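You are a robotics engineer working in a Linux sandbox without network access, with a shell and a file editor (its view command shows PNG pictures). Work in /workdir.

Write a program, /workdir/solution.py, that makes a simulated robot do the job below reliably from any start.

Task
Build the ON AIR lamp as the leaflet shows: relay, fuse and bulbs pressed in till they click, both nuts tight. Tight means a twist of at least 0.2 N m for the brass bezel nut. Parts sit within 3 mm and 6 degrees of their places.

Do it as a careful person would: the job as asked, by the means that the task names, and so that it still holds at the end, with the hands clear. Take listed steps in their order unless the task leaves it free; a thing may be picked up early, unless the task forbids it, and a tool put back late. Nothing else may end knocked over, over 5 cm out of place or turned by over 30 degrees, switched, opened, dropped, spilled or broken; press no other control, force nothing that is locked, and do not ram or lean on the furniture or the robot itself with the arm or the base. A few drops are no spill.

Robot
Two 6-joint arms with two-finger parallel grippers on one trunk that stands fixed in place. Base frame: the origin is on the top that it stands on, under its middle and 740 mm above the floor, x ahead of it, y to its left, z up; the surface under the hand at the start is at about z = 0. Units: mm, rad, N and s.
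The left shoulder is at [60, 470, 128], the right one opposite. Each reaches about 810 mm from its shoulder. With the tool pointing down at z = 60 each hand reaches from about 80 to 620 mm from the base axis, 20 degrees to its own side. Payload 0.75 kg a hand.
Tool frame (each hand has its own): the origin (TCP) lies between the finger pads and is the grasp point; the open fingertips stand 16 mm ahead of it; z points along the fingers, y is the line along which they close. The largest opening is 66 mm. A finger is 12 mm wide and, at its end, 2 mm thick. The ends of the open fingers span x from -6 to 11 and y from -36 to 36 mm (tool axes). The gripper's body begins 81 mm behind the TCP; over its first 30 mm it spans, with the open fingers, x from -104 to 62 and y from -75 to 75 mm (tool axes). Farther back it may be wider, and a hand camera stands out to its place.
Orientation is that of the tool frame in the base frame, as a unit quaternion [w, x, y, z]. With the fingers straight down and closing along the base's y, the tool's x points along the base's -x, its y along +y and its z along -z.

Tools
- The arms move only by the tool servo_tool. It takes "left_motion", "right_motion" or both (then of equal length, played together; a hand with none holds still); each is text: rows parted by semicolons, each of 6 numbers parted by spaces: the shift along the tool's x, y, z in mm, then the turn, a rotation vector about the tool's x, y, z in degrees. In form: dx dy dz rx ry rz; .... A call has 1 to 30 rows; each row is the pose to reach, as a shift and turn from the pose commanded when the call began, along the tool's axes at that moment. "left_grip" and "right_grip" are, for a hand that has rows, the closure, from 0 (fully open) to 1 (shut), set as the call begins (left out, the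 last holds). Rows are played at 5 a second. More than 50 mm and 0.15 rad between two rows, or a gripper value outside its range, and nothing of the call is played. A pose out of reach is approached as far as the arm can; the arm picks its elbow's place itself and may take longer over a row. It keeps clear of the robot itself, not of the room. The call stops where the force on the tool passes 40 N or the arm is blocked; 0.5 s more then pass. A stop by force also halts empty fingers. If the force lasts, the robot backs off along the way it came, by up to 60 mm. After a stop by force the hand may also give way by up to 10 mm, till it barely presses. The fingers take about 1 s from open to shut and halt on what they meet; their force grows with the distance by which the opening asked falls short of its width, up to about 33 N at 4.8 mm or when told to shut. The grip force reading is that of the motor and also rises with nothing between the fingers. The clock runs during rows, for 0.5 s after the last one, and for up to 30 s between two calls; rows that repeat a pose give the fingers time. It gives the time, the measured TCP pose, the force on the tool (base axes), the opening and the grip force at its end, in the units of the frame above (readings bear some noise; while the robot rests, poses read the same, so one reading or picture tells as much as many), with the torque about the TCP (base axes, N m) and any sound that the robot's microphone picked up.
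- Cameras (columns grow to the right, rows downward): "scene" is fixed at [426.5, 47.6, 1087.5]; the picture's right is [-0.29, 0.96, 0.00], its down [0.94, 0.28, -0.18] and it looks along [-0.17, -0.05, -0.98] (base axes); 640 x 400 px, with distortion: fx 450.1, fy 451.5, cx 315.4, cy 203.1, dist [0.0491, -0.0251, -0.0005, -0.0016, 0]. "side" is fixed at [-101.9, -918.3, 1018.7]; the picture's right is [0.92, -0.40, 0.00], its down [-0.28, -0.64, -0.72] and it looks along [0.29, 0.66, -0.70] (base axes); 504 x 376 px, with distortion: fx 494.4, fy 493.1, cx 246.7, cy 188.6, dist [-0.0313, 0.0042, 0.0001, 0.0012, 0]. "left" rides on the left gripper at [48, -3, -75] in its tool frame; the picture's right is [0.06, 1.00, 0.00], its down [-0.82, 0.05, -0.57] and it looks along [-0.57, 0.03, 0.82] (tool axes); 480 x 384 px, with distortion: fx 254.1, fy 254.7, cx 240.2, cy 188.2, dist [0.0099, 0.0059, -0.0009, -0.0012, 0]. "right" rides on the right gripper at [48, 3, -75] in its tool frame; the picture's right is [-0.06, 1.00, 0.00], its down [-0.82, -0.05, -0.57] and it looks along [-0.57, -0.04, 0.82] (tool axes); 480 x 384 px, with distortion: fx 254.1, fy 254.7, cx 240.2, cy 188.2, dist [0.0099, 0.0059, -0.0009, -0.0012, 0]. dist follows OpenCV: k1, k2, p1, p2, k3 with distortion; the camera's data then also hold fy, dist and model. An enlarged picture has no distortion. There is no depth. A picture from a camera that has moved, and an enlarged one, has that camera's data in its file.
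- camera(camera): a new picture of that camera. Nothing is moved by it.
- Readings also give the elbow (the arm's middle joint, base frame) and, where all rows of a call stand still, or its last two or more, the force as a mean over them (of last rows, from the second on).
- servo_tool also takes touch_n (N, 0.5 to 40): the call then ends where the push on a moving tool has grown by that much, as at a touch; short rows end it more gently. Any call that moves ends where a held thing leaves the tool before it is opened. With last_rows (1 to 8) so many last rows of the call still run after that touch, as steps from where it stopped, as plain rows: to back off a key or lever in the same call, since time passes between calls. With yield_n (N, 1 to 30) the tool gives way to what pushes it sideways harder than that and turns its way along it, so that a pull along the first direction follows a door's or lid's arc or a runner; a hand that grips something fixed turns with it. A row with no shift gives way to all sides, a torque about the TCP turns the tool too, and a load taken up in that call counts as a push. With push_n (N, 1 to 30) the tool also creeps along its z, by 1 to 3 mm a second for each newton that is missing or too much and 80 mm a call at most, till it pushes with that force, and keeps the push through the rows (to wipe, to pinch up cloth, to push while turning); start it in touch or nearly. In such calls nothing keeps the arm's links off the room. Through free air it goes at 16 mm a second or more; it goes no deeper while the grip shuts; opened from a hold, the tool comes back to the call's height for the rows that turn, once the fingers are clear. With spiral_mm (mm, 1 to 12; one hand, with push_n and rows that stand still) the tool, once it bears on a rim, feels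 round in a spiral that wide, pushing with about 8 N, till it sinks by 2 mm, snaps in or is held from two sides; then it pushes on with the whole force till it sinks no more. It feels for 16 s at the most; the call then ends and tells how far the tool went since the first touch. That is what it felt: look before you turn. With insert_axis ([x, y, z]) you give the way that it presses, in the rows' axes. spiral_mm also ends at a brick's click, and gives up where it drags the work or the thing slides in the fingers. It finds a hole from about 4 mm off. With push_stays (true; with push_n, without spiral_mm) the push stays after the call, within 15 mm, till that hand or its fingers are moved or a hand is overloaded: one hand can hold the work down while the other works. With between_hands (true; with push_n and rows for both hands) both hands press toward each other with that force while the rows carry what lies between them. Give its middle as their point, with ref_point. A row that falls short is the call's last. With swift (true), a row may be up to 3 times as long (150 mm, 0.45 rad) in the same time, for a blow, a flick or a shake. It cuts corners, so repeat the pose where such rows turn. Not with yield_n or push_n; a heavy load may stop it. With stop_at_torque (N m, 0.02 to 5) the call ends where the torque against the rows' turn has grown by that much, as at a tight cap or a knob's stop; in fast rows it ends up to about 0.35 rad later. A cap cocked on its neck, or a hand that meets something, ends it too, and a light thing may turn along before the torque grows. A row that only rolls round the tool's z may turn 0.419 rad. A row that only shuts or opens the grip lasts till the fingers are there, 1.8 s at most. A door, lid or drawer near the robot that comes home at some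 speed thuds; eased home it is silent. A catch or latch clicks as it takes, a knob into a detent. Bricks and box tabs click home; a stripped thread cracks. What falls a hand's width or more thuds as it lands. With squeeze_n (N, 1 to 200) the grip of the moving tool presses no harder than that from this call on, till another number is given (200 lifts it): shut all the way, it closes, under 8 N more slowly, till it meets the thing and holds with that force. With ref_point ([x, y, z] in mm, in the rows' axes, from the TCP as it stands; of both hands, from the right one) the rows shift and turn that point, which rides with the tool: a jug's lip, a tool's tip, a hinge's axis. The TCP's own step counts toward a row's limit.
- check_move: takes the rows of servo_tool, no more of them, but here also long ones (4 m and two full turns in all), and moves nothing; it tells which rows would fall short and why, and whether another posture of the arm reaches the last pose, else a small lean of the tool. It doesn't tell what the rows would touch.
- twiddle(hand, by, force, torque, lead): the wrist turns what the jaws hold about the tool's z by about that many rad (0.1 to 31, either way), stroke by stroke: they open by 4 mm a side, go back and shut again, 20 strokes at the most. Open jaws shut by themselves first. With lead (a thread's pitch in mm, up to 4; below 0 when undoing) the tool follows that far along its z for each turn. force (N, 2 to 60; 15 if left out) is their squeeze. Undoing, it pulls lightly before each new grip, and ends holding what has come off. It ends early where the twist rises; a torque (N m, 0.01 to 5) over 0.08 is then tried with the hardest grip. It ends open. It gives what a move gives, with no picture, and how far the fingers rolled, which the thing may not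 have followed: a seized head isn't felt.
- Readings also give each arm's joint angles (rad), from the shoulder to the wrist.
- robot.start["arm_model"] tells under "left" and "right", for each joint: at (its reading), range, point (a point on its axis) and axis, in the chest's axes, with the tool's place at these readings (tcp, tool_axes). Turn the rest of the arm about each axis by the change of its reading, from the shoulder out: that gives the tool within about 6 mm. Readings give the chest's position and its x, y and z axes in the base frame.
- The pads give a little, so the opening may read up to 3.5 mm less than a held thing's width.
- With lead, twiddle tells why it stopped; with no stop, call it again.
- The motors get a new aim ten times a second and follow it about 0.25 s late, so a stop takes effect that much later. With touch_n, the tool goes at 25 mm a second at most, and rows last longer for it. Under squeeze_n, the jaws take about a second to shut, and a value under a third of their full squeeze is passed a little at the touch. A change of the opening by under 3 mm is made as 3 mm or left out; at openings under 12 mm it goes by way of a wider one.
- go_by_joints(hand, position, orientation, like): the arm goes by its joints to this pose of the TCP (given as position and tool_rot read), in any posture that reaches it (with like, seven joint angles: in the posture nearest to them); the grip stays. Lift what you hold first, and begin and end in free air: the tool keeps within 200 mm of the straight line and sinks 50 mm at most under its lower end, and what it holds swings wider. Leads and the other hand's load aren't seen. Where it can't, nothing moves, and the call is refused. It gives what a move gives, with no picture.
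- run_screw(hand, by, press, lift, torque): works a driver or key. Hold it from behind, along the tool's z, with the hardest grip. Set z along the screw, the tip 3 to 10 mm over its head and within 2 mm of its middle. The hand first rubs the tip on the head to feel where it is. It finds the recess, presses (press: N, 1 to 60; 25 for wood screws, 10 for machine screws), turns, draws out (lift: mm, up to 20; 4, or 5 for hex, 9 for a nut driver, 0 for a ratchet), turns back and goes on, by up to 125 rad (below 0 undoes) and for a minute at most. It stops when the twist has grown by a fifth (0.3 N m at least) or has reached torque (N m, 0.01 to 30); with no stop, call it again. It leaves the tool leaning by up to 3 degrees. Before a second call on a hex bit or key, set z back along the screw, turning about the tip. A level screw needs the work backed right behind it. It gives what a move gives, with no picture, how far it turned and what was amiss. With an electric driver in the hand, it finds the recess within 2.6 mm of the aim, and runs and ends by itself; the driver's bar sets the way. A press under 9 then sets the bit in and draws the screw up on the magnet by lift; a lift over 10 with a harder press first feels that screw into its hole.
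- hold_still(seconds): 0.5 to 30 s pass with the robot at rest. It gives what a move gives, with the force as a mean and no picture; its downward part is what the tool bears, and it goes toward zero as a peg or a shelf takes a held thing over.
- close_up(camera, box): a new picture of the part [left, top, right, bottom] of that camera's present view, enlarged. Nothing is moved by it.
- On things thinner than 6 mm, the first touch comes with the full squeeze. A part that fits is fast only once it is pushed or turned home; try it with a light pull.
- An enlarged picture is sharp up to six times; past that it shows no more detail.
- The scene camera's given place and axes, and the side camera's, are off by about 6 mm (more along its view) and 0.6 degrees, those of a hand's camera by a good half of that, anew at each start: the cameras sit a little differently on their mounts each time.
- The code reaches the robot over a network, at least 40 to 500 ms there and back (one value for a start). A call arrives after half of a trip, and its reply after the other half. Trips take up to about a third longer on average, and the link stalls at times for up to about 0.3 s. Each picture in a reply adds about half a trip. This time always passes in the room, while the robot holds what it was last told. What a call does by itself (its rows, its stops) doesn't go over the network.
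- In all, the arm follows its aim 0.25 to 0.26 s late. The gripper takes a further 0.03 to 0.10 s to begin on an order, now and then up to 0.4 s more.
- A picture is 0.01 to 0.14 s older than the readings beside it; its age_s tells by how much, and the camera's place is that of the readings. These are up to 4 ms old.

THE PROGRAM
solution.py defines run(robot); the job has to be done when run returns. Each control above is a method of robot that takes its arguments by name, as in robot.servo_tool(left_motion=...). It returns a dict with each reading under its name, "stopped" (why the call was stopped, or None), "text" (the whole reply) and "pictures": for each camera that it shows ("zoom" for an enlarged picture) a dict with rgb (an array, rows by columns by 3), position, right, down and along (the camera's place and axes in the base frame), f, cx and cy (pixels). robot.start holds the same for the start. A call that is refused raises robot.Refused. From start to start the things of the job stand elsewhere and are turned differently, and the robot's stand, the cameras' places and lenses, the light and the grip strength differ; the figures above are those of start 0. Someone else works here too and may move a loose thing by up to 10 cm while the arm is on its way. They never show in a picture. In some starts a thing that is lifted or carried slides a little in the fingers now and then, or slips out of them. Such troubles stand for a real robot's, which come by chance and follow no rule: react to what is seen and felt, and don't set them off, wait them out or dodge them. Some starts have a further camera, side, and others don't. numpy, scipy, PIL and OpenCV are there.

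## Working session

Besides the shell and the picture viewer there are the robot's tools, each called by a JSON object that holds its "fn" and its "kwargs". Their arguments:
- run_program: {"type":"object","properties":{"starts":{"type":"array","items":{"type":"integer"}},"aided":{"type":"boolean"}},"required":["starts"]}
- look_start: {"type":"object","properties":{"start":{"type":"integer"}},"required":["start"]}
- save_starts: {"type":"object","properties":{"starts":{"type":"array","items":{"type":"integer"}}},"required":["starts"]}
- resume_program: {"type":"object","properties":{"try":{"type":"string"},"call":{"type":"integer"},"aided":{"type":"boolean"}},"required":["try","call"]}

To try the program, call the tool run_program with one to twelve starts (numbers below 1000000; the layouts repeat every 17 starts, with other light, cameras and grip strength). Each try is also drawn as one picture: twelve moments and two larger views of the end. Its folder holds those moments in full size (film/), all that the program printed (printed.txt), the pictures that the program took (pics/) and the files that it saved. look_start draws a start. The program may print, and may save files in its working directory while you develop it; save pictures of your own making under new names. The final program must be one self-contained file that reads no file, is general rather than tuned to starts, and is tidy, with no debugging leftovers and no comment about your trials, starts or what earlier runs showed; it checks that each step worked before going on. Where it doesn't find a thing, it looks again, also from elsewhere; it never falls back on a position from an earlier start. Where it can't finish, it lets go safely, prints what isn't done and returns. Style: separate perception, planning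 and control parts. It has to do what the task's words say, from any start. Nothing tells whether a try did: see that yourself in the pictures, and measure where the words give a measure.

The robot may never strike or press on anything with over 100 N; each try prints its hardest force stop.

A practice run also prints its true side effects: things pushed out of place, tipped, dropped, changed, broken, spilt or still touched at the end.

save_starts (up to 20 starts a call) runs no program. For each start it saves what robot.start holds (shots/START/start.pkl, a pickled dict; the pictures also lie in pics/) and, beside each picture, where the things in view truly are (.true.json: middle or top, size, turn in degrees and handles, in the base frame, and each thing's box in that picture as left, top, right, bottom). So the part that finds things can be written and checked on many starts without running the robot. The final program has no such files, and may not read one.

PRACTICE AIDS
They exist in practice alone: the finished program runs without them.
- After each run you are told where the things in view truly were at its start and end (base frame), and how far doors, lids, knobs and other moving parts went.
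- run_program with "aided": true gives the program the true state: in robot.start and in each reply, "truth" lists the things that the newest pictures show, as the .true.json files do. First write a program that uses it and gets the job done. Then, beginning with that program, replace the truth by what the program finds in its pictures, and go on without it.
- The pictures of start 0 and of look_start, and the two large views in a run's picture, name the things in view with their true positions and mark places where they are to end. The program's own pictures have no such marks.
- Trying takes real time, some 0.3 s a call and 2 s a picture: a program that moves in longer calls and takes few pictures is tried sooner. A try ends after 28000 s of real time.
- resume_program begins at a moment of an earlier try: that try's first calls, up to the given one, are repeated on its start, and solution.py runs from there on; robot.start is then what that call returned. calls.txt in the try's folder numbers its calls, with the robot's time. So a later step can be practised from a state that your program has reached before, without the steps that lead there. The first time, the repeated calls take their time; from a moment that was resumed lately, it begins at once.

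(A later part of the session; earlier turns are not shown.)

```bash
cd /workdir; cat src/i_skills.py src/j_job.py src/z_dev.py
```

```text
# ======================================================================================
# Control, part 3: taking, laying down, inserting, pressing and screwing on.
# ======================================================================================

HOME = 1.3  # A part that is seen less than this over its seat is down on it.
CLICK_FORCES = (12, 18, 24, 30)
NUT_OPENING, ROLL_RANGE, SNUG, TIGHT = 33.0, 165.0, 0.12, 0.33


def along(direction, distance, T):
    return shift(*distance * direction) @ T


class Grasp:
    """A part in a hand; held is that part in the tool frame, origin the tool's pose where it was taken."""

    def __init__(self, take, part, held):
        self.arm, self.hold, self.opening = take.arm, take.hold, take.opening
        self.part, self.held, self.origin = part, held, take.arm.tool

    @property
    def placed(self):
        return self.held.at(self.arm.tool @ self.held.T)


class Worker:
    """Carries out the legs that the planner gives, with one arm at a time."""

    def __init__(self, bench):
        self.bench, self.rig = bench, bench.rig
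        self.grasp, self.arm, self.clicks = None, None, {}

    def planner(self, part):
        return Planner(self.rig.arms, self.bench.things, part)

    def plan(self, part, seat):
        leg = self.planner(part).plan(self.bench.place_of(seat))
        if leg is None:
            raise Setback(f"the {part} cannot be taken where it lies")
        dev_plan(part, leg)  # DEV
        return leg

    def employ(self, arm):
        self.bench.employ(arm)
        self.arm = arm
        return arm

    def hover(self, tool, height, **options):
        """Brings the tool to about this height over a pose."""
        stops = self.bench.space().raised(self.arm, tool, height)
        if not stops:
            raise Setback("a pose is out of reach")
        self.bench.travel(self.arm, stops[0], self.grasp, **options)

    def rise(self, direction=UP):
        """Draws the tool straight away, and a held frame clear off the studs; then on as far as the arm reaches."""
        arm, start, straight = self.arm, self.arm.tool, 18.0
        if self.grasp and self.grasp.part.kind in FRAMES:
            bottom = self.grasp.placed.T[:3, 3]
            if ground(bottom, self.bench.things[1:2]) > MAT_TOP:
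                straight = max(straight, STUD_TOP + 8 - bottom[2])
        path = [arm.calibration.joints(along(direction, step, start))
                for step in [1.5, 4, *np.linspace(10, straight, int(straight / 9))]]
        path = [q for q in path if q is not None]
        path += self.bench.space().raised(arm, along(direction, straight, start), 27)
        self.rig.follow(arm, path or [arm.q], free=False)
        self.rig.resume(arm)

    def take(self, part, take, views):
        """Closes the fingers on a part and lifts it."""
        arm, bench, rig = self.employ(take.arm), self.bench, self.rig
        self.hover(take.tool, 45, grip=WIDEST)
        view, screens = bench.look(arm), near(bench.others(part), part.middle, 250)
        seen, _ = fit_thing(part.at(take.T), [view] + views, screens, (1.0, 1.0, 2.0))
        _, last = fit_thing(seen, [view], screens, (0.3, 0.3, 0.5))
        dev_fit("hover", part.at(take.T), seen, judge(seen, last, view, screens), [view], screens)  # DEV
        if last.count > 30 and judge(seen, last, view, screens) < 0.4:
            raise Setback(f"the {part} has moved")
        tool = seen.T @ take.hold.G
        rig.glide(arm, along(way_out(tool), 20, tool), grip=take.opening)
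        rig.settle(arm, along(way_out(tool), 20, tool), 1.2 if take.gap > 3 else 0.6, (0, 0, 12))
        rig.glide(arm, tool, stride=6, free=False)
        rig.settle(arm, tool, 0.7, (0, 0, 12), (1, 1, 1, 0.3, 0.3, 0.3), tries=4)
        held = part.at(inverse(arm.tool) @ seen.T)
        held.T[1, 3] += (inverse(take.hold.G) - held.T)[1] @ (0, 0, part.kind.middle, 1)
        off = to_vector(inverse(tool) @ arm.tool)[:3]  # DEV
        rig.grip(arm, 0)
        dev_note("grasp off", off, "closed", arm.width, take.hold.width)  # DEV
        if not -4 < arm.width - take.hold.width < 2.5:
            rig.grip(arm, take.opening)
            raise Setback(f"the fingers missed the {part}")
        self.grasp = Grasp(take, part, held)
        self.rise(way_out(tool))
        bench.in_hand(self.grasp)

    def present(self, goal, height):
        """Carries the held part to this height over a pose; gives the pose that it will have there, and a view."""
        grasp = self.grasp
        hold = Hold(inverse(grasp.held.T), grasp.hold.width, grasp.hold.lean, 0.0)
        put = self.planner(grasp.part).put(self.arm, hold, goal)
        if put is None:
            raise Setback(f"the {grasp.part} cannot be put down as it is held")
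        self.hover(put.tool, height)
        grasp.opening = min(grasp.opening, put.opening)
        return put.T, self.bench.in_hand(grasp)

    def release(self):
        """Takes the push off, opens the fingers and draws them away."""
        arm, grasp = self.arm, self.grasp
        self.rig.play(arm, [arm.q + arm.trail.lead(arm.q)] * 2)
        grasp.part.T = grasp.placed.T
        self.rig.grip(arm, max(grasp.opening, min(grasp.hold.width + 5, WIDEST)))
        self.grasp = None
        self.rise(way_out(arm.tool))

    def set_down(self, tool):
        self.rig.glide(self.arm, along(UP, 3, tool), stride=10)
        self.rig.glide(self.arm, along(UP, -0.5, tool), free=False)
        self.release()

    def put_back(self):
        """Lays the held part down where it was taken, however it sits in the fingers now."""
        grasp = self.grasp
        lowest = [apply(T, grasp.part.shape.cloud)[:, 2].min() for T in (grasp.part.T, grasp.origin @ grasp.held.T)]
        tool = along(UP, max(lowest[0] - lowest[1], 0), grasp.origin)
        self.hover(tool, 35)
        self.set_down(tool)

    def bring(self, part, seat):
        """Takes a part so that it can go into its seat, by way of a free spot where one hold cannot do it."""
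        for _ in range(4):
            views = self.bench.examine(self.employ(self.plan(part, seat)[0].arm), part)
            take, put, last = self.plan(part, seat)
            self.take(part, take, views)
            if last:
                return
            T, _ = self.present(put.T, 35)
            self.set_down(T @ inverse(self.grasp.held.T))
        raise Setback(f"the {part} could not be laid out for its last leg")

    def height_over(self, tool):
        """How high the held part is over where it would be with the tool at this pose."""
        return (self.grasp.placed.T - tool @ self.grasp.held.T)[2, 3]

    def dip(self, tool, entry, depth):
        """Lines the held part up just over its entry height, then lowers it by the shoulder joint alone,
        since every joint that turns adds its scatter."""
        arm, held = self.arm, self.grasp.held
        q = arm.joints(along(UP, entry, tool))
        tip, step = held.T[:3, 3], np.eye(6)[1] * 1e-3
        step = step / (apply(arm.calibration.tool(q), tip) - apply(arm.calibration.tool(q + step), tip))[2]
        start = arm.calibration.tool(q - 2.8 * step)
        turns = (0.3, 0.3, 0.2) if held.kind in PARTS else (1.2, 0.5, 2.8)
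        self.rig.glide(arm, along(UP, 1.5, start), stride=6)
        error = self.rig.settle(arm, start, 0.35 if held.kind in PINS else 0.45, tip, (1, 1, 0.4) + turns)
        if error > 4:
            raise Setback(f"something is in the way of the {held}")
        way = self.height_over(tool) - entry + depth
        self.rig.follow(arm, [arm.q + share * way * step for share in (0.25, 0.5, 0.75, 1)], free=False)
        dev_note("lined up", error, SETTLES[-1][0], "sunk", entry - self.height_over(tool), (self.grasp.placed.T - tool @ held.T)[:2, 3], arm.force)  # DEV

    def push(self, tool, force):
        """Pushes the held part straight down, on the line to where it would be with the tool at this pose."""
        self.rig.push(self.arm, along(UP, self.height_over(tool), tool), self.grasp.held.T[:3, 3], force)
        dev_note("push", force, (self.grasp.placed.T - tool @ self.grasp.held.T)[:3, 3], self.arm.force)  # DEV

    def feel(self):
        """Feels round with the held part until it sinks."""
        self.rig.play(self.arm, [self.arm.aim] * 3, spiral_mm=3, push_n=8,
                      insert_axis=[float(v) for v in -self.arm.tool[2, :3]])

    def drive(self, tool, seat):
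        """Gets a bulb, the fuse or the relay into its socket and pushes until it clicks."""
        self.dip(tool, seat.entry, 3.5)
        for force in (7, 12, None):
            if self.height_over(tool) > seat.entry - 2:
                self.push(tool, force) if force else self.feel()
        for force in CLICK_FORCES:
            if self.height_over(tool) < seat.entry - 2 and not self.clicked(seat):
                self.push(tool, force)

    def lower(self, tool, seat):
        """Lowers a frame, a lens or a nut in short stages; where it bears on a rim, it feels for the way in."""
        end, felt = THREAD if seat.kind is NUT else 0.0, False
        self.dip(tool, seat.entry, 5.5)
        while (height := self.height_over(tool)) > end + 1.0:
            if height < seat.entry - 1.0:
                self.rig.glide(self.arm, along(UP, max(height - 7, end - 1.5), tool), stride=3.5, free=False)
            if height - self.height_over(tool) < 2.0:
                if felt or self.height_over(tool) < seat.safe:
                    break
                self.feel()
                felt = True

    def clicked(self, seat):
        return self.rig.clicks > self.clicks[seat]

    def insert(self, seat):
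        """Puts the held part into its seat and lets go of it."""
        grasp, bench = self.grasp, self.bench
        self.clicks[seat] = self.rig.clicks
        for _ in range(3):
            planned = bench.place_of(seat)
            T, view = self.present(planned, seat.entry + 17)
            goal = bench.sight_seat(seat, view, grasp.placed) @ inverse(planned) @ T
            (self.drive if seat.kind in PINS else self.lower)(goal @ inverse(grasp.held.T), seat)
            if not self.clicked(seat):
                with contextlib.suppress(Setback):
                    bench.in_hand(grasp, learn=False)
            off = (grasp.placed.T - goal)[:3, 3]
            dev_note("inserted", off, angle_between(grasp.placed.T[:3, 2], UP), self.arm.force)  # DEV
            if self.clicked(seat) or off[2] < seat.safe and np.linalg.norm(off[:2]) < 6:
                grasp.part.seat = seat
                return self.release()
            self.rise()
        raise Setback(f"the {grasp.part} does not go into its seat")

    def stand_over(self, part, point, tip, opening):
        """Brings an arm straight down over a point; gives the tool's pose at that point."""
        found = self.planner(part).upright(point, tip, opening, self.arm)
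        if found is None:
            raise Setback(f"the {part} cannot be reached from above")
        self.employ(found[0])
        self.hover(found[1], 30, grip=opening)
        return found[1]

    def press(self, part, forces):
        """Presses on a part's top with shut fingers, harder and harder until it clicks."""
        rig, tip, clicks = self.rig, (2.5, 0, FINGERTIP), self.rig.clicks
        tool = self.stand_over(part, apply(part.T, (0, 0, part.kind.height)), tip, 0)
        arm = self.arm
        rig.grip(arm, 0)
        rig.glide(arm, along(UP, 4, tool), stride=8)
        rig.settle(arm, along(UP, 2.5, tool), 0.6, tip)
        rig.glide(arm, along(UP, -1.5, tool), stride=1.5, free=False)
        for force in forces:
            rig.push(arm, along(UP, apply(arm.tool - tool, tip)[2], tool), tip, force)
            drift = apply(arm.tool - tool, tip)
            dev_note("pressed", force, drift, arm.force)  # DEV
            if rig.clicks > clicks or np.linalg.norm(drift[:2]) > 3.5:
                break
        rig.play(arm, [arm.q + arm.trail.lead(arm.q)] * 2)
        self.rise()

    def screw(self, nut, seat):
        """Runs a nut down its stud stroke by stroke and tightens it; the torque is the wrist's own reading."""
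        rig, tip = self.rig, (0, 0, FINGERTIP)
        tool = self.stand_over(nut, np.r_[nut.T[:2, 3], self.bench.place_of(seat)[2, 3] + 5], tip, NUT_OPENING)
        arm = self.arm
        for _ in range(14):
            self.centre_on(tool)
            rig.roll(arm, -ROLL_RANGE - arm.roll, 23)
            rig.grip(arm, 0)
            if not 20 < arm.width < 28:
                raise Setback("the fingers missed the nut")
            stopped = rig.roll(arm, ROLL_RANGE - arm.roll, 14, stop_at_torque=SNUG)
            dev_note("stroke", arm.roll, arm.torque[2], arm.width, (arm.tool - tool)[:3, 3])  # DEV
            tight = (stopped or arm.torque[2] > SNUG) and self.tighten()
            rig.play(arm, [arm.q + arm.trail.lead(arm.q)] * 2) if tight else None
            rig.grip(arm, NUT_OPENING)
            if tight:
                return self.rise()
        raise Setback("the nut does not get tight")

    def centre_on(self, tool):
        """Sets the open hand on a pose's axis, at whatever roll it has."""
        arm = self.arm
        goal = frame(tool[:3, 3], tool[:3, 2], arm.tool[:3, 1])
        if np.linalg.norm((goal - arm.tool)[:3, 3]) > 10:
            self.rig.glide(arm, along(UP, 16, goal), stride=8)
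            self.rig.settle(arm, along(UP, 16, goal), 1.0, (0, 0, 12))
            self.rig.glide(arm, goal, stride=5, free=False)
        self.rig.settle(arm, goal, 0.7, (0, 0, 12), (1, 1, 0.8, 0.5, 0.5, 0.01), tries=6)

    def tighten(self):
        """Turns on in small steps until two readings in a row show a tight nut; tells whether they did."""
        arm, readings = self.arm, [0.0]
        while arm.roll < ROLL_RANGE + 3 and len(readings) < 16:
            self.rig.roll(arm, 2.0 if readings[-1] > 0.7 * TIGHT else 4.0, 2)
            readings.append(arm.torque[2])
            if min(readings[-2:]) > TIGHT:
                dev_note("tight", np.array(readings))  # DEV
                return True
        dev_note("not tight", np.array(readings))  # DEV
        return False

    def secure(self, part, seat):
        """Makes a part that stands in its seat fast there, and checks that it is."""
        arm = self.arm if self.arm.tool[2, 3] < 200 else min(
            self.rig.arms, key=lambda arm: np.linalg.norm(arm.shoulder - part.middle))
        height = self.bench.inspect(self.employ(arm), part, seat)
        for attempt in range(3):
            silent = seat.kind in PINS and not self.clicked(seat)
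            dev_note("height", height, "silent" if silent else "")  # DEV
            if seat.kind is NUT and (attempt == 0 or height > HOME):
                self.screw(part, seat)
            elif seat.kind in PINS and (silent or height > 2 * HOME):
                self.press(part, CLICK_FORCES + (35,) * attempt)
            elif seat.kind is LENS and height > HOME:
                self.press(part, (4, 6 + 3 * attempt))
            else:
                break
            height = self.bench.inspect(self.arm, part, seat)
        if height > (HOME if seat.kind in PINS and not self.clicked(seat) else 2 * HOME):
            if seat.kind not in PINS + (NUT,):
                part.seat = None
            raise Setback(f"the {part} stands {height:.0f} mm too high")
        if seat.kind in PINS and not self.clicked(seat):
            print(f"The {part} is down in its socket and was pressed hard, but no click was heard.")
        part.T = frame(np.r_[part.T[:2, 3], self.bench.place_of(seat)[2, 3]], UP, part.T[:3, 1])
        part.fitted = True

    def recover(self):
        """After a setback: lays down what is still held, and takes the hand up into free air."""
        arm = self.arm
        if arm is None:
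            return
        self.rig.call("hold_still", seconds=0.5)
        if self.grasp and not self.grasp.part.seat and arm.width > 0.5 * self.grasp.hold.width:
            try:
                self.rise()
                return self.put_back()
            except Setback as trouble:
                print(f"While putting a part back: {trouble}.")
        self.grasp = None
        self.rig.grip(arm, min(arm.width + 9, WIDEST))
        if arm.tool[2, 3] < 130:
            self.rise(way_out(arm.tool))
        self.rig.resume(arm)


# ======================================================================================
# The job.
# ======================================================================================

TRIES = 7


class Job:
    """The leaflet's steps in their order; after a setback it looks again and goes on."""

    def __init__(self, robot):
        self.rig = Rig(robot)
        self.bench = Bench(self.rig)
        self.worker = Worker(self.bench)
        self.open_seats = [list(step) for step in STEPS]
        self.stale = True

    def attempt(self, action, *arguments):
        """Tells whether an action worked; if not, the hands are made free and the bench will be surveyed anew."""
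        try:
            action(*arguments)
            return True
        except (Setback, np.linalg.LinAlgError) as trouble:
            print(f"Setback: {trouble}.")
        self.stale = True
        for _ in range(3):
            try:
                self.worker.recover()
                break
            except Setback as trouble:
                print(f"While freeing the hand: {trouble}.")
        return False

    def look_around(self):
        if self.stale:
            self.bench.survey()
            self.stale = False

    def prepare(self):
        for arm in self.rig.arms:
            self.rig.resume(arm)
        self.look_around()
        for arm in self.rig.arms:
            if len(arm.calibration.sightings) < 4:
                self.bench.calibrate(arm)

    def choose(self, seat, step):
        """The part for a seat. Like parts go to like seats in their order along the lamp."""
        self.look_around()
        for thing in self.bench.things:
            if thing.seat is seat:
                return thing
        if not self.bench.loose(seat):
            self.bench.survey()
        if not self.bench.loose(seat):
            self.bench.search(seat)
        parts = sorted(self.bench.loose(seat), key=lambda part: part.middle[1])
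        if not parts:
            raise Setback(f"no {seat} is in sight")
        rank = sum(other.kind is seat.kind and other.letter == seat.letter and other.T[1, 3] < seat.T[1, 3]
                   for other in step)
        return min(parts, key=lambda part: (part.failures, abs(parts.index(part) - rank)))

    def fill(self, seat, step):
        part = self.choose(seat, step)
        print("SEAT", seat, seat.T[:2, 3], "t=%.0f" % self.rig.reply["time_s"])  # DEV
        if not part.seat:
            part.failures += 1
            self.worker.bring(part, seat)
            self.worker.insert(seat)
        self.worker.secure(part, seat)

    def complete(self, step):
        """Fills the seats of one step; tells whether all are filled."""
        failures = {seat: 0 for seat in step}
        while step:
            dev_checkpoint(self)  # DEV
            seat = min(step, key=lambda seat: failures[seat] // 2)
            if failures[seat] >= TRIES:
                return False
            if self.attempt(self.fill, seat, step):
                step.remove(seat)
            else:
                failures[seat] += 1
        return True

    def withdraw(self):
        for arm in self.rig.arms:
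            self.bench.park(arm)

    def run(self):
        if any(self.attempt(self.prepare) for _ in range(3)):
            all(self.complete(step) for step in self.open_seats)
        any(self.attempt(self.withdraw) for _ in range(3))
        missing = [str(seat) for step in self.open_seats for seat in step]
        print("Not done: " + ", ".join(missing) + "." if missing else "The lamp is built.")


def run(robot):
    Job(robot).run()
DEVSTATE = dict(n=0, save=True)  # DEV
def dev_note(*a):  # DEV
    print("     ", *[np.round(x, 2) if isinstance(x, (float, np.ndarray)) else x for x in a])  # DEV
def dev_things(bench):  # DEV
    print("   survey:", " ".join(f"{t.letter or t.kind.name[:2]}{t.middle[:2].round().astype(int)}".replace(" ", ",") for t in bench.things[1:] if not t.fitted))  # DEV
def dev_look(bench, arm, view, camera, fit):  # DEV
    e = difference(camera @ inverse(arm.calibration.seat()), arm.tool)  # DEV
    DEVSTATE["look"] = "cal %.1f/%.2f(%.2f,%d)" % (np.linalg.norm(e[:3]), np.linalg.norm(e[3:]), fit.support, fit.count)  # DEV
    if len(arm.calibration.sightings) < 8: print("      ", DEVSTATE["look"], end="")  # DEV
def dev_plan(part, leg):  # DEV
    take, put, last = leg  # DEV
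    print(f"   plan {part}: {take.arm.name} lean {take.hold.lean}{'B' if put.tool[2, 0] < 0 else 'A'} w{take.hold.width} gap {take.gap} G{to_vector(inverse(take.hold.G))[:3].round(1)} cost {take.cost:.1f}+{take.hold.cost:.1f}+{put.cost:.1f}", "" if last else f"stopover {put.T[:3, 3].round()}")  # DEV
def dev_fit(label, before, found, score, views, screens, axes=np.eye(4)):  # DEV
    d = axes[:3, :3].T @ (found.middle - before.middle); r = axes[:3, :3].T @ (np.degrees(np.cross(before.T[:3, 2], found.T[:3, 2])) if not found.kind.period else difference(found.T, before.T)[3:])  # DEV
    DEVSTATE["n"] += 1  # DEV
    print(f"      #{DEVSTATE['n']} {label} {found} score {score:.2f} moved {d.round(1)} {r.round(1)} {DEVSTATE.get('look')}".replace("  ", " "))  # DEV
    ims = []  # DEV
    if score > 0.72: return  # DEV
    import pickle, copy; vs = [copy.copy(v) for v in views]  # DEV
    for v in vs: v.tone = None; v._maps = {}; v.screens = [(t.shape.corners, t.T) for t in v.screens]  # DEV
    pickle.dump((label, found.kind.name, found.letter, before.T, found.T, vs, axes), open(f"fit{DEVSTATE['n']:03d}.pkl", "wb"))  # DEV
    for v in views:  # DEV
        big = found.kind not in PARTS; k = 1.2 if big else 3  # DEV
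        im = cv2.resize(v.rgb, None, fx=k, fy=k, interpolation=cv2.INTER_CUBIC)[:, :, ::-1].copy()  # DEV
        for u, w in (Trace(*entries(v, v.T, [found], v.screens + screens)[0], spacing=3).pixels + 0.5) * k - 0.5:  # DEV
            cv2.circle(im, (int(round(u * 16)), int(round(w * 16))), 12, (255, 0, 255), -1, cv2.LINE_AA, 4)  # DEV
        if not big:  # DEV
            u, w = np.clip(v.project(found.middle)[0], 0, v.size).astype(int) * k  # DEV
            im = cv2.copyMakeBorder(im, 240, 240, 240, 240, 0)[w:w + 480, u:u + 480]  # DEV
        ims.append(im)  # DEV
    for j, im in enumerate(ims): cv2.imwrite(f"fit{DEVSTATE['n']:03d}{'abcd'[j]}.jpg", im)  # DEV
def dev_checkpoint(job):  # DEV
    n = getattr(job.rig.robot, "n", None)  # DEV
    if isinstance(n, int):  # DEV
        import pickle  # DEV
        pickle.dump(dict(n=n, arms=job.rig.arms, clicks=job.rig.clicks, scene=job.bench.scene, stale=job.stale, wclicks={sum(STEPS, []).index(s): c for s, c in job.worker.clicks.items()}, arm=job.worker.arm and job.worker.arm.name, misses=job.bench.misses, things=[(t.kind.name, t.T, t.letter, t.fitted, t.failures, t.seat and sum(STEPS, []).index(t.seat)) for t in job.bench.things], seats=[[STEPS[k].index(s) for s in step] for k, step in enumerate(job.open_seats)]), open(f"ck{n:04d}.pkl", "wb"))  # DEV
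        print("ck", n, end=" ")  # DEV
```

```bash
cd /workdir; cat src/h_bench.py; cat dev/harness.py dev/show.sh dev/build.py dev/ed.py
```

```text
# ======================================================================================
# Perception, part 3: keeping track of the things on the bench.
# ======================================================================================

AREA = np.array([[-160, -520], [320, 520]])
# Where each hand's camera looks to learn the arm: x, y toward its own side, distance, turn and lean.
SURVEY_LOOKS = ((40, 110, 230, 0, 0), (150, 260, 230, -70, 0), (20, 100, 190, 80, 0), (0, 40, 190, 20, -35),
                (160, 280, 210, 30, -20), (100, 60, 210, -100, 10), (10, 110, 180, -30, 25), (0, 120, 170, 160, 0))


class Bench:
    """What the program knows of the things, and the looks by which it learns it."""

    def __init__(self, rig):
        self.rig, self.scene, self.misses = rig, None, []
        self.things = [Thing(BOARD, np.eye(4)), Thing(BASE, np.eye(4)), Thing(GRID, shift(110, 0, MAT_TOP)),
                       Thing(BEZEL, shift(RAILS[0][0], 0, MAT_TOP + 8))]

    def loose(self, seat):
        """The known parts that would suit a seat."""
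        return [thing for thing in self.things
                if thing.kind is seat.kind and thing.letter == seat.letter and not thing.seat]

    def others(self, part):
        return [thing for thing in self.things if thing is not part]

    def carrier(self, seat):
        return next(thing for thing in self.things if thing.kind is seat.carrier)

    def place_of(self, seat):
        return self.carrier(seat).T @ seat.T

    def space(self, without=None):
        return Space(self.rig.arms, self.others(without))

    def travel(self, arm, q, grasp=None, **options):
        """Takes the arm to these joint angles on a free way."""
        way = self.space(grasp and grasp.part).way(arm, q, grasp and grasp.held)
        if way is None:
            raise Setback("there is no free way for the arm")
        self.rig.swing(arm, way, **options)

    def park(self, arm):
        """Takes the arm to its own side, out of the fixed camera's view and the other arm's way."""
        q = arm.chain.solve(shift(260, 560 * arm.side, 220) @ DOWN)
        if np.abs(q - arm.q).max() > 0.05:
            if self.scene is None:
                self.rig.swing(arm, [q])
            else:
                self.travel(arm, q)

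    def employ(self, arm):
        for other in self.rig.arms:
            if other is not arm:
                self.park(other)

    def survey(self):
        """Finds the lamp, and every part that is not fitted yet, with the fixed camera."""
        for arm in self.rig.arms:
            self.park(arm)
        whole = View(self.rig.picture("scene"), self.scene)
        if self.scene is None:
            whole.T = inverse(find_board(whole, self.things)) @ whole.given
        points = [(x, y, 15) for x in range(*AREA[:, 0], 30) for y in range(*AREA[:, 1], 30)]
        tiles = [View(self.rig.picture("scene", box), whole.T) for box in tile_boxes(whole, np.array(points), 3)]
        if self.scene is None:
            self.place_cameras(whole, tiles)
        plan = Plan(tiles, *AREA)
        for view in tiles:
            view.level = plan.level
        self.follow_frames(whole, tiles)
        self.things = [thing for thing in self.things if thing.seat or thing.kind not in PARTS
                       or still_there(thing, tiles, near(self.things[:4], thing.middle))]
        self.things += find_parts(plan, self.things, self.false_spots())
        dev_things(self)  # DEV

    def false_spots(self):
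        """Places where close looks have twice found nothing."""
        return [spot for spot in self.misses if sum(np.linalg.norm(spot - other) < 10 for other in self.misses) > 1]

    def place_cameras(self, whole, tiles):
        """Ties the fixed camera, and through it the robot, to the board."""
        pivot = (90, 0, 20)
        camera, _ = fit_camera(tiles, whole.T, self.things, (), [10, 10, 10, 1, 1, 1], (12, 8, 5, 4), pivot)
        camera, fit = fit_camera(tiles, camera, self.things[:2], self.things[2:], [5, 5, 5, 0.5, 0.5, 0.5], (4, 3, 2),
                                 pivot)
        if fit.support < 0.5:
            raise Setback("the lamp's base is not in sight")
        self.scene = camera
        for view in tiles + [whole]:
            view.T = camera
        base = camera @ inverse(whole.given)
        for arm in self.rig.arms:
            arm.calibration.base = level(base)

    def follow_frames(self, whole, tiles):
        """Finds the lamp by its topmost frame, and the frames that are still loose."""
        frames = self.things[1:4]
        top = [thing for thing in frames if thing.fitted][-1]
        for thing in [top] + [thing for thing in frames if not thing.fitted]:
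            screens = [other for other in self.things[:4] if other is not thing and not (other.fitted and thing.fitted)]
            found, support = find_frame(thing, whole, tiles, screens)
            motion = found.T @ inverse(thing.T)
            dev_note("frame", thing, support, to_vector(inverse(thing.T) @ found.T))  # DEV
            if thing is not top:
                thing.T = found.T
            elif support > 0.6 and top.displacement(level(motion)) > 3:
                self.move_lamp(level(motion))

    def move_lamp(self, motion):
        dev_note("LAMP MOVED", to_vector(motion))  # DEV
        for thing in self.things:
            if thing.fitted or thing.seat:
                thing.T = motion @ thing.T

    def search(self, seat):
        """Looks over the table with the hands' cameras until a part for this seat is found."""
        self.misses = []
        for arm in self.rig.arms:
            self.employ(arm)
            for y, x in itertools.product((60, 220, 380), (-110, 40, 190)):
                if not self.loose(seat):
                    point = np.array([x, y * arm.side, MAT_TOP])
                    way = self.space().way_to_view(arm, point, 270, view_cost(arm, [], 0, 45))
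                    if way:
                        self.rig.swing(arm, way, grip=WIDEST)
                        self.things += find_parts(Plan([self.look(arm)], point[:2] - 170, point[:2] + 170), self.things)

    def look(self, arm, grasp=None, learn=True):
        """A view from the hand's camera. What it shows of the board and the base refines the arm's calibration."""
        self.rig.call("hold_still", seconds=0.5)
        calibration = arm.calibration
        view = View(self.rig.picture(arm.name), calibration.camera(arm.q))
        riding = [Thing(fingers(round(arm.width), 1.5), np.eye(4))] + ([grasp.held] if grasp else [])
        doubt = calibration.doubt(arm.q)
        marks = self.things[:4 if doubt[1] > 0.4 else 2]

        def screens(camera):
            tool = camera @ inverse(calibration.seat())
            return [thing.at(tool @ thing.T) for thing in riding] + [
                thing for thing in self.others(grasp and grasp.part) if thing not in marks]
        DEVSTATE["look"] = ""  # DEV
        if learn:
            if len(calibration.sightings) > 5:
                self.watch_lamp(view, screens(view.T))
            camera, fit = locate_hand_camera(view, doubt, marks, screens)
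            dev_look(self, arm, view, camera, fit)  # DEV
            if fit.support > (0.42 if len(calibration.sightings) < 8 else 0.7) and fit.count > 60:
                calibration.add(arm.q, camera, 4 * fit.covariance)
        view.T = calibration.camera(arm.q)
        view.screens = [riding[0].at(arm.tool)]
        return view

    def watch_lamp(self, view, screens):
        """The lamp stands loose on the mat; follows it where a view shows clearly that it has slid."""
        base = self.things[1]
        found, fit = measure_frame(base, view, screens, False)
        if fit.count > 80 and fit.support < 0.9:
            found, fit = measure_frame(base, view, screens, True)
        motion = level(found.T @ inverse(base.T))
        certain = 4 * np.sqrt(fit.covariance[0, 0] + fit.covariance[1, 1] + 9 * fit.covariance[5, 5])
        if fit.count > 80 and fit.support > 0.75 and base.displacement(motion) > max(2.0, certain):
            self.move_lamp(motion)

    def calibrate(self, arm):
        """Learns where the arm truly is, from views of the board in different postures."""
        for x, y, distance, yaw, lean in SURVEY_LOOKS:
            seat = arm.calibration.seat()
            camera = turn(z=yaw * arm.side) @ turn(y=lean) @ DOWN @ pose(rotation=seat[:3, :3])
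            tool = shift(*((x, y * arm.side, 20) - distance * camera[:3, 2])) @ camera @ inverse(seat)
            tool[2, 3] = max(tool[2, 3], 130)
            q, _ = posture(arm, tool)
            if q is not None:
                self.rig.swing(arm, [q])
                self.look(arm)
        self.park(arm)
        if len(arm.calibration.sightings) < 4:
            raise Setback(f"the {arm.name} hand's camera does not find the board")

    def view_of(self, arm, part, earlier, slant=0, leeway=45):
        """A view of a part from close by, from another direction than the earlier views."""
        way = self.space().way_to_view(arm, part.middle, 165 if part.kind in PARTS else 230,
                                       view_cost(arm, earlier, slant, leeway))
        if way is None:
            raise Setback(f"the {part} cannot be looked at")
        self.rig.swing(arm, way, grip=WIDEST)
        return self.look(arm)

    def examine(self, arm, part):
        """Measures where a loose part lies, from two sides; gives the views."""
        views, screens = [], near(self.others(part), part.middle, 70 if part.kind in PARTS else 250)
        for _ in range(2):
            views.append(self.view_of(arm, part, views))
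        found, score = measure_loose(part, views, screens)
        dev_fit("examine", part, found, score, views, screens)  # DEV
        if score < 0.55:
            if part.kind in PARTS:
                self.misses.append(part.middle)
                self.things.remove(part)
            raise Setback(f"the {part} is not where it was seen")
        part.T = found.T
        return views

    def in_hand(self, grasp, learn=True):
        """Measures anew how a part sits in the fingers; gives the view."""
        arm = grasp.arm
        view = self.look(arm, grasp, learn)
        if arm.width < 0.5 * grasp.hold.width:
            raise Setback(f"the {grasp.part} has slipped out of the fingers")
        found, score = measure_held(grasp.placed, arm.tool, view)
        dev_fit("in hand", grasp.placed, found, score, [view], [], arm.tool)  # DEV
        if score < 0.4:
            raise Setback(f"the {grasp.part} is not in the fingers as it was taken")
        grasp.held = found.at(inverse(arm.tool) @ found.T)
        return view

    def sight_seat(self, seat, view, part):
        """Where one view shows a seat to be; the part is in the picture as given."""
        carrier = self.carrier(seat)
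        screens = [part] + [thing for thing in self.things if thing.fitted and thing is not carrier]
        found, fit = measure_frame(carrier, view, screens, False)
        if fit.count > 40 and fit.support < 0.75:
            found, fit = measure_frame(carrier, view, screens, True)
            if fit.support < 0.45:
                raise Setback("the lamp is not where it was")
        goal = level(found.T @ inverse(carrier.T)) @ self.place_of(seat)
        dev_note("seat", goal[:2, 3] - self.place_of(seat)[:2, 3], fit.support, fit.count)  # DEV
        return goal

    def inspect(self, arm, part, seat):
        """How high a part that was let go stands over its seat, by slanting views."""
        views = []
        for _ in range(2):
            views.append(self.view_of(arm, part, views, 45, 15))
            goal = self.sight_seat(seat, views[-1], part)
            expected = part.at(min(alike(part, goal), key=lambda T: np.abs(T - part.T)[:3, :3].sum()))
            screens = near(self.others(part), part.middle, 70 if part.kind in PARTS else 250)
            found, score = measure_seated(expected, views, screens, seat.entry)
            dev_fit("inspect", expected, found, score, views, screens)  # DEV
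            if score > 0.6:
                break
        if score < 0.45:
            part.seat = None
            raise Setback(f"the {part} is not in its seat")
        part.T = found.T
        base = part.shape.corners[0]
        return float((apply(found.T, base) - apply(expected.T, base))[:, 2].max())


from core import *
import core
KINDS={k.name:k for k in (BOARD,BASE,GRID,BEZEL,BULB,FUSE,RELAY,NUT,LENS)}
class Counter:
    def __init__(s,robot,n=0): s._r=robot; s.n=n; s.start=robot.start; s.Refused=robot.Refused; s.truth=None
    def __getattr__(s,name):
        f=getattr(s._r,name)
        def g(**k):
            s.n+=1; r=f(**k)
            if r.get('truth'): s.truth=r['truth']['things'] if isinstance(r['truth'],dict) else r['truth']
            return r
        return g
def restore(robot,path):
    C=pickle.load(open(glob.glob('/workdir/runs/'+path)[0],'rb'))
    rig=Rig.__new__(Rig); rig.robot=Counter(robot,C['n']); rig.arms=C['arms']; rig.clicks=C['clicks']; rig.reply={'time_s':0}
    job=Job.__new__(Job); job.rig=rig; job.bench=b=Bench(rig); job.worker=Worker(b); job.stale=C['stale']
    b.scene=C['scene']; b.misses=C['misses']; b.things=[]
    ALL=sum(STEPS,[]); job.worker.clicks={ALL[k]:c for k,c in C['wclicks'].items()}; job.worker.arm=next((a for a in rig.arms if a.name==C['arm']),None)
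    for k,T,l,f,n,se in C['things']:
        t=Thing(KINDS[k],T,l); t.fitted=f; t.failures=n; t.seat=None if se is None else ALL[se]; b.things.append(t)
    job.open_seats=[[STEPS[k][i] for i in s] for k,s in enumerate(C['seats'])]
    return job
def whole(robot):
    go(Job(Counter(robot)))
class Enough(Exception): pass
def go(job,limit=float(os.environ.get('L',0)) or None,nsteps=None):
    t=time.time(); sys.stdout.reconfigure(line_buffering=True)
    if nsteps: job.open_seats=job.open_seats[:nsteps]
    ck=core.dev_checkpoint
    def check(j):
        if os.path.exists('/workdir/STOP'): raise Enough
        ck(j)
    core.dev_checkpoint=check
    try: job.run()
    except Enough: print('cut short')
    print('real %.0f cpu %.0f'%(time.time()-t,time.process_time()))

#!/bin/bash
# compact print of the newest run
d=${1:-$(ls -d /workdir/runs/* | tail -1)}; sed -e 's/\[ \+/[/g; s/  \+/ /g; s/the commanded pose is now the measured one//' $d/printed.txt
import sys
ORDER='a_geom c_kit b_vision d_find h_bench g_plan e_arm f_motion i_skills j_job'.split()
if len(sys.argv)>1 and sys.argv[1]=='dev':
    open('/workdir/solution.py','w').write("import sys; sys.path.insert(0,'/workdir/dev')\nfrom harness import *\ndef run(robot):\n    whole(robot)\n")
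else:
    import re
    s=''.join(l for f in ORDER for l in open(f'/workdir/src/{f}.py') if not l.rstrip().endswith('# DEV'))
    s=re.sub(r'\n{4,}','\n\n\n',s).rstrip()+'\n'
    open(sys.argv[1] if len(sys.argv)>1 else '/workdir/solution.py','w').write(s); print(s.count('\n'),'lines')
def sub(f,a,b):
    f='/workdir/src/'+f; s=open(f).read(); assert s.count(a)==1,(f,a,s.count(a)); open(f,'w').write(s.replace(a,b))
def cut(f,a,b,new):
    """replace from a up to (not including) b"""
    f='/workdir/src/'+f; s=open(f).read(); assert s.count(a)==1,(f,a,s.count(a)); i=s.index(a); j=len(s) if b is None else s.index(b,i+1)
    open(f,'w').write(s[:i]+new+s[j:])
```

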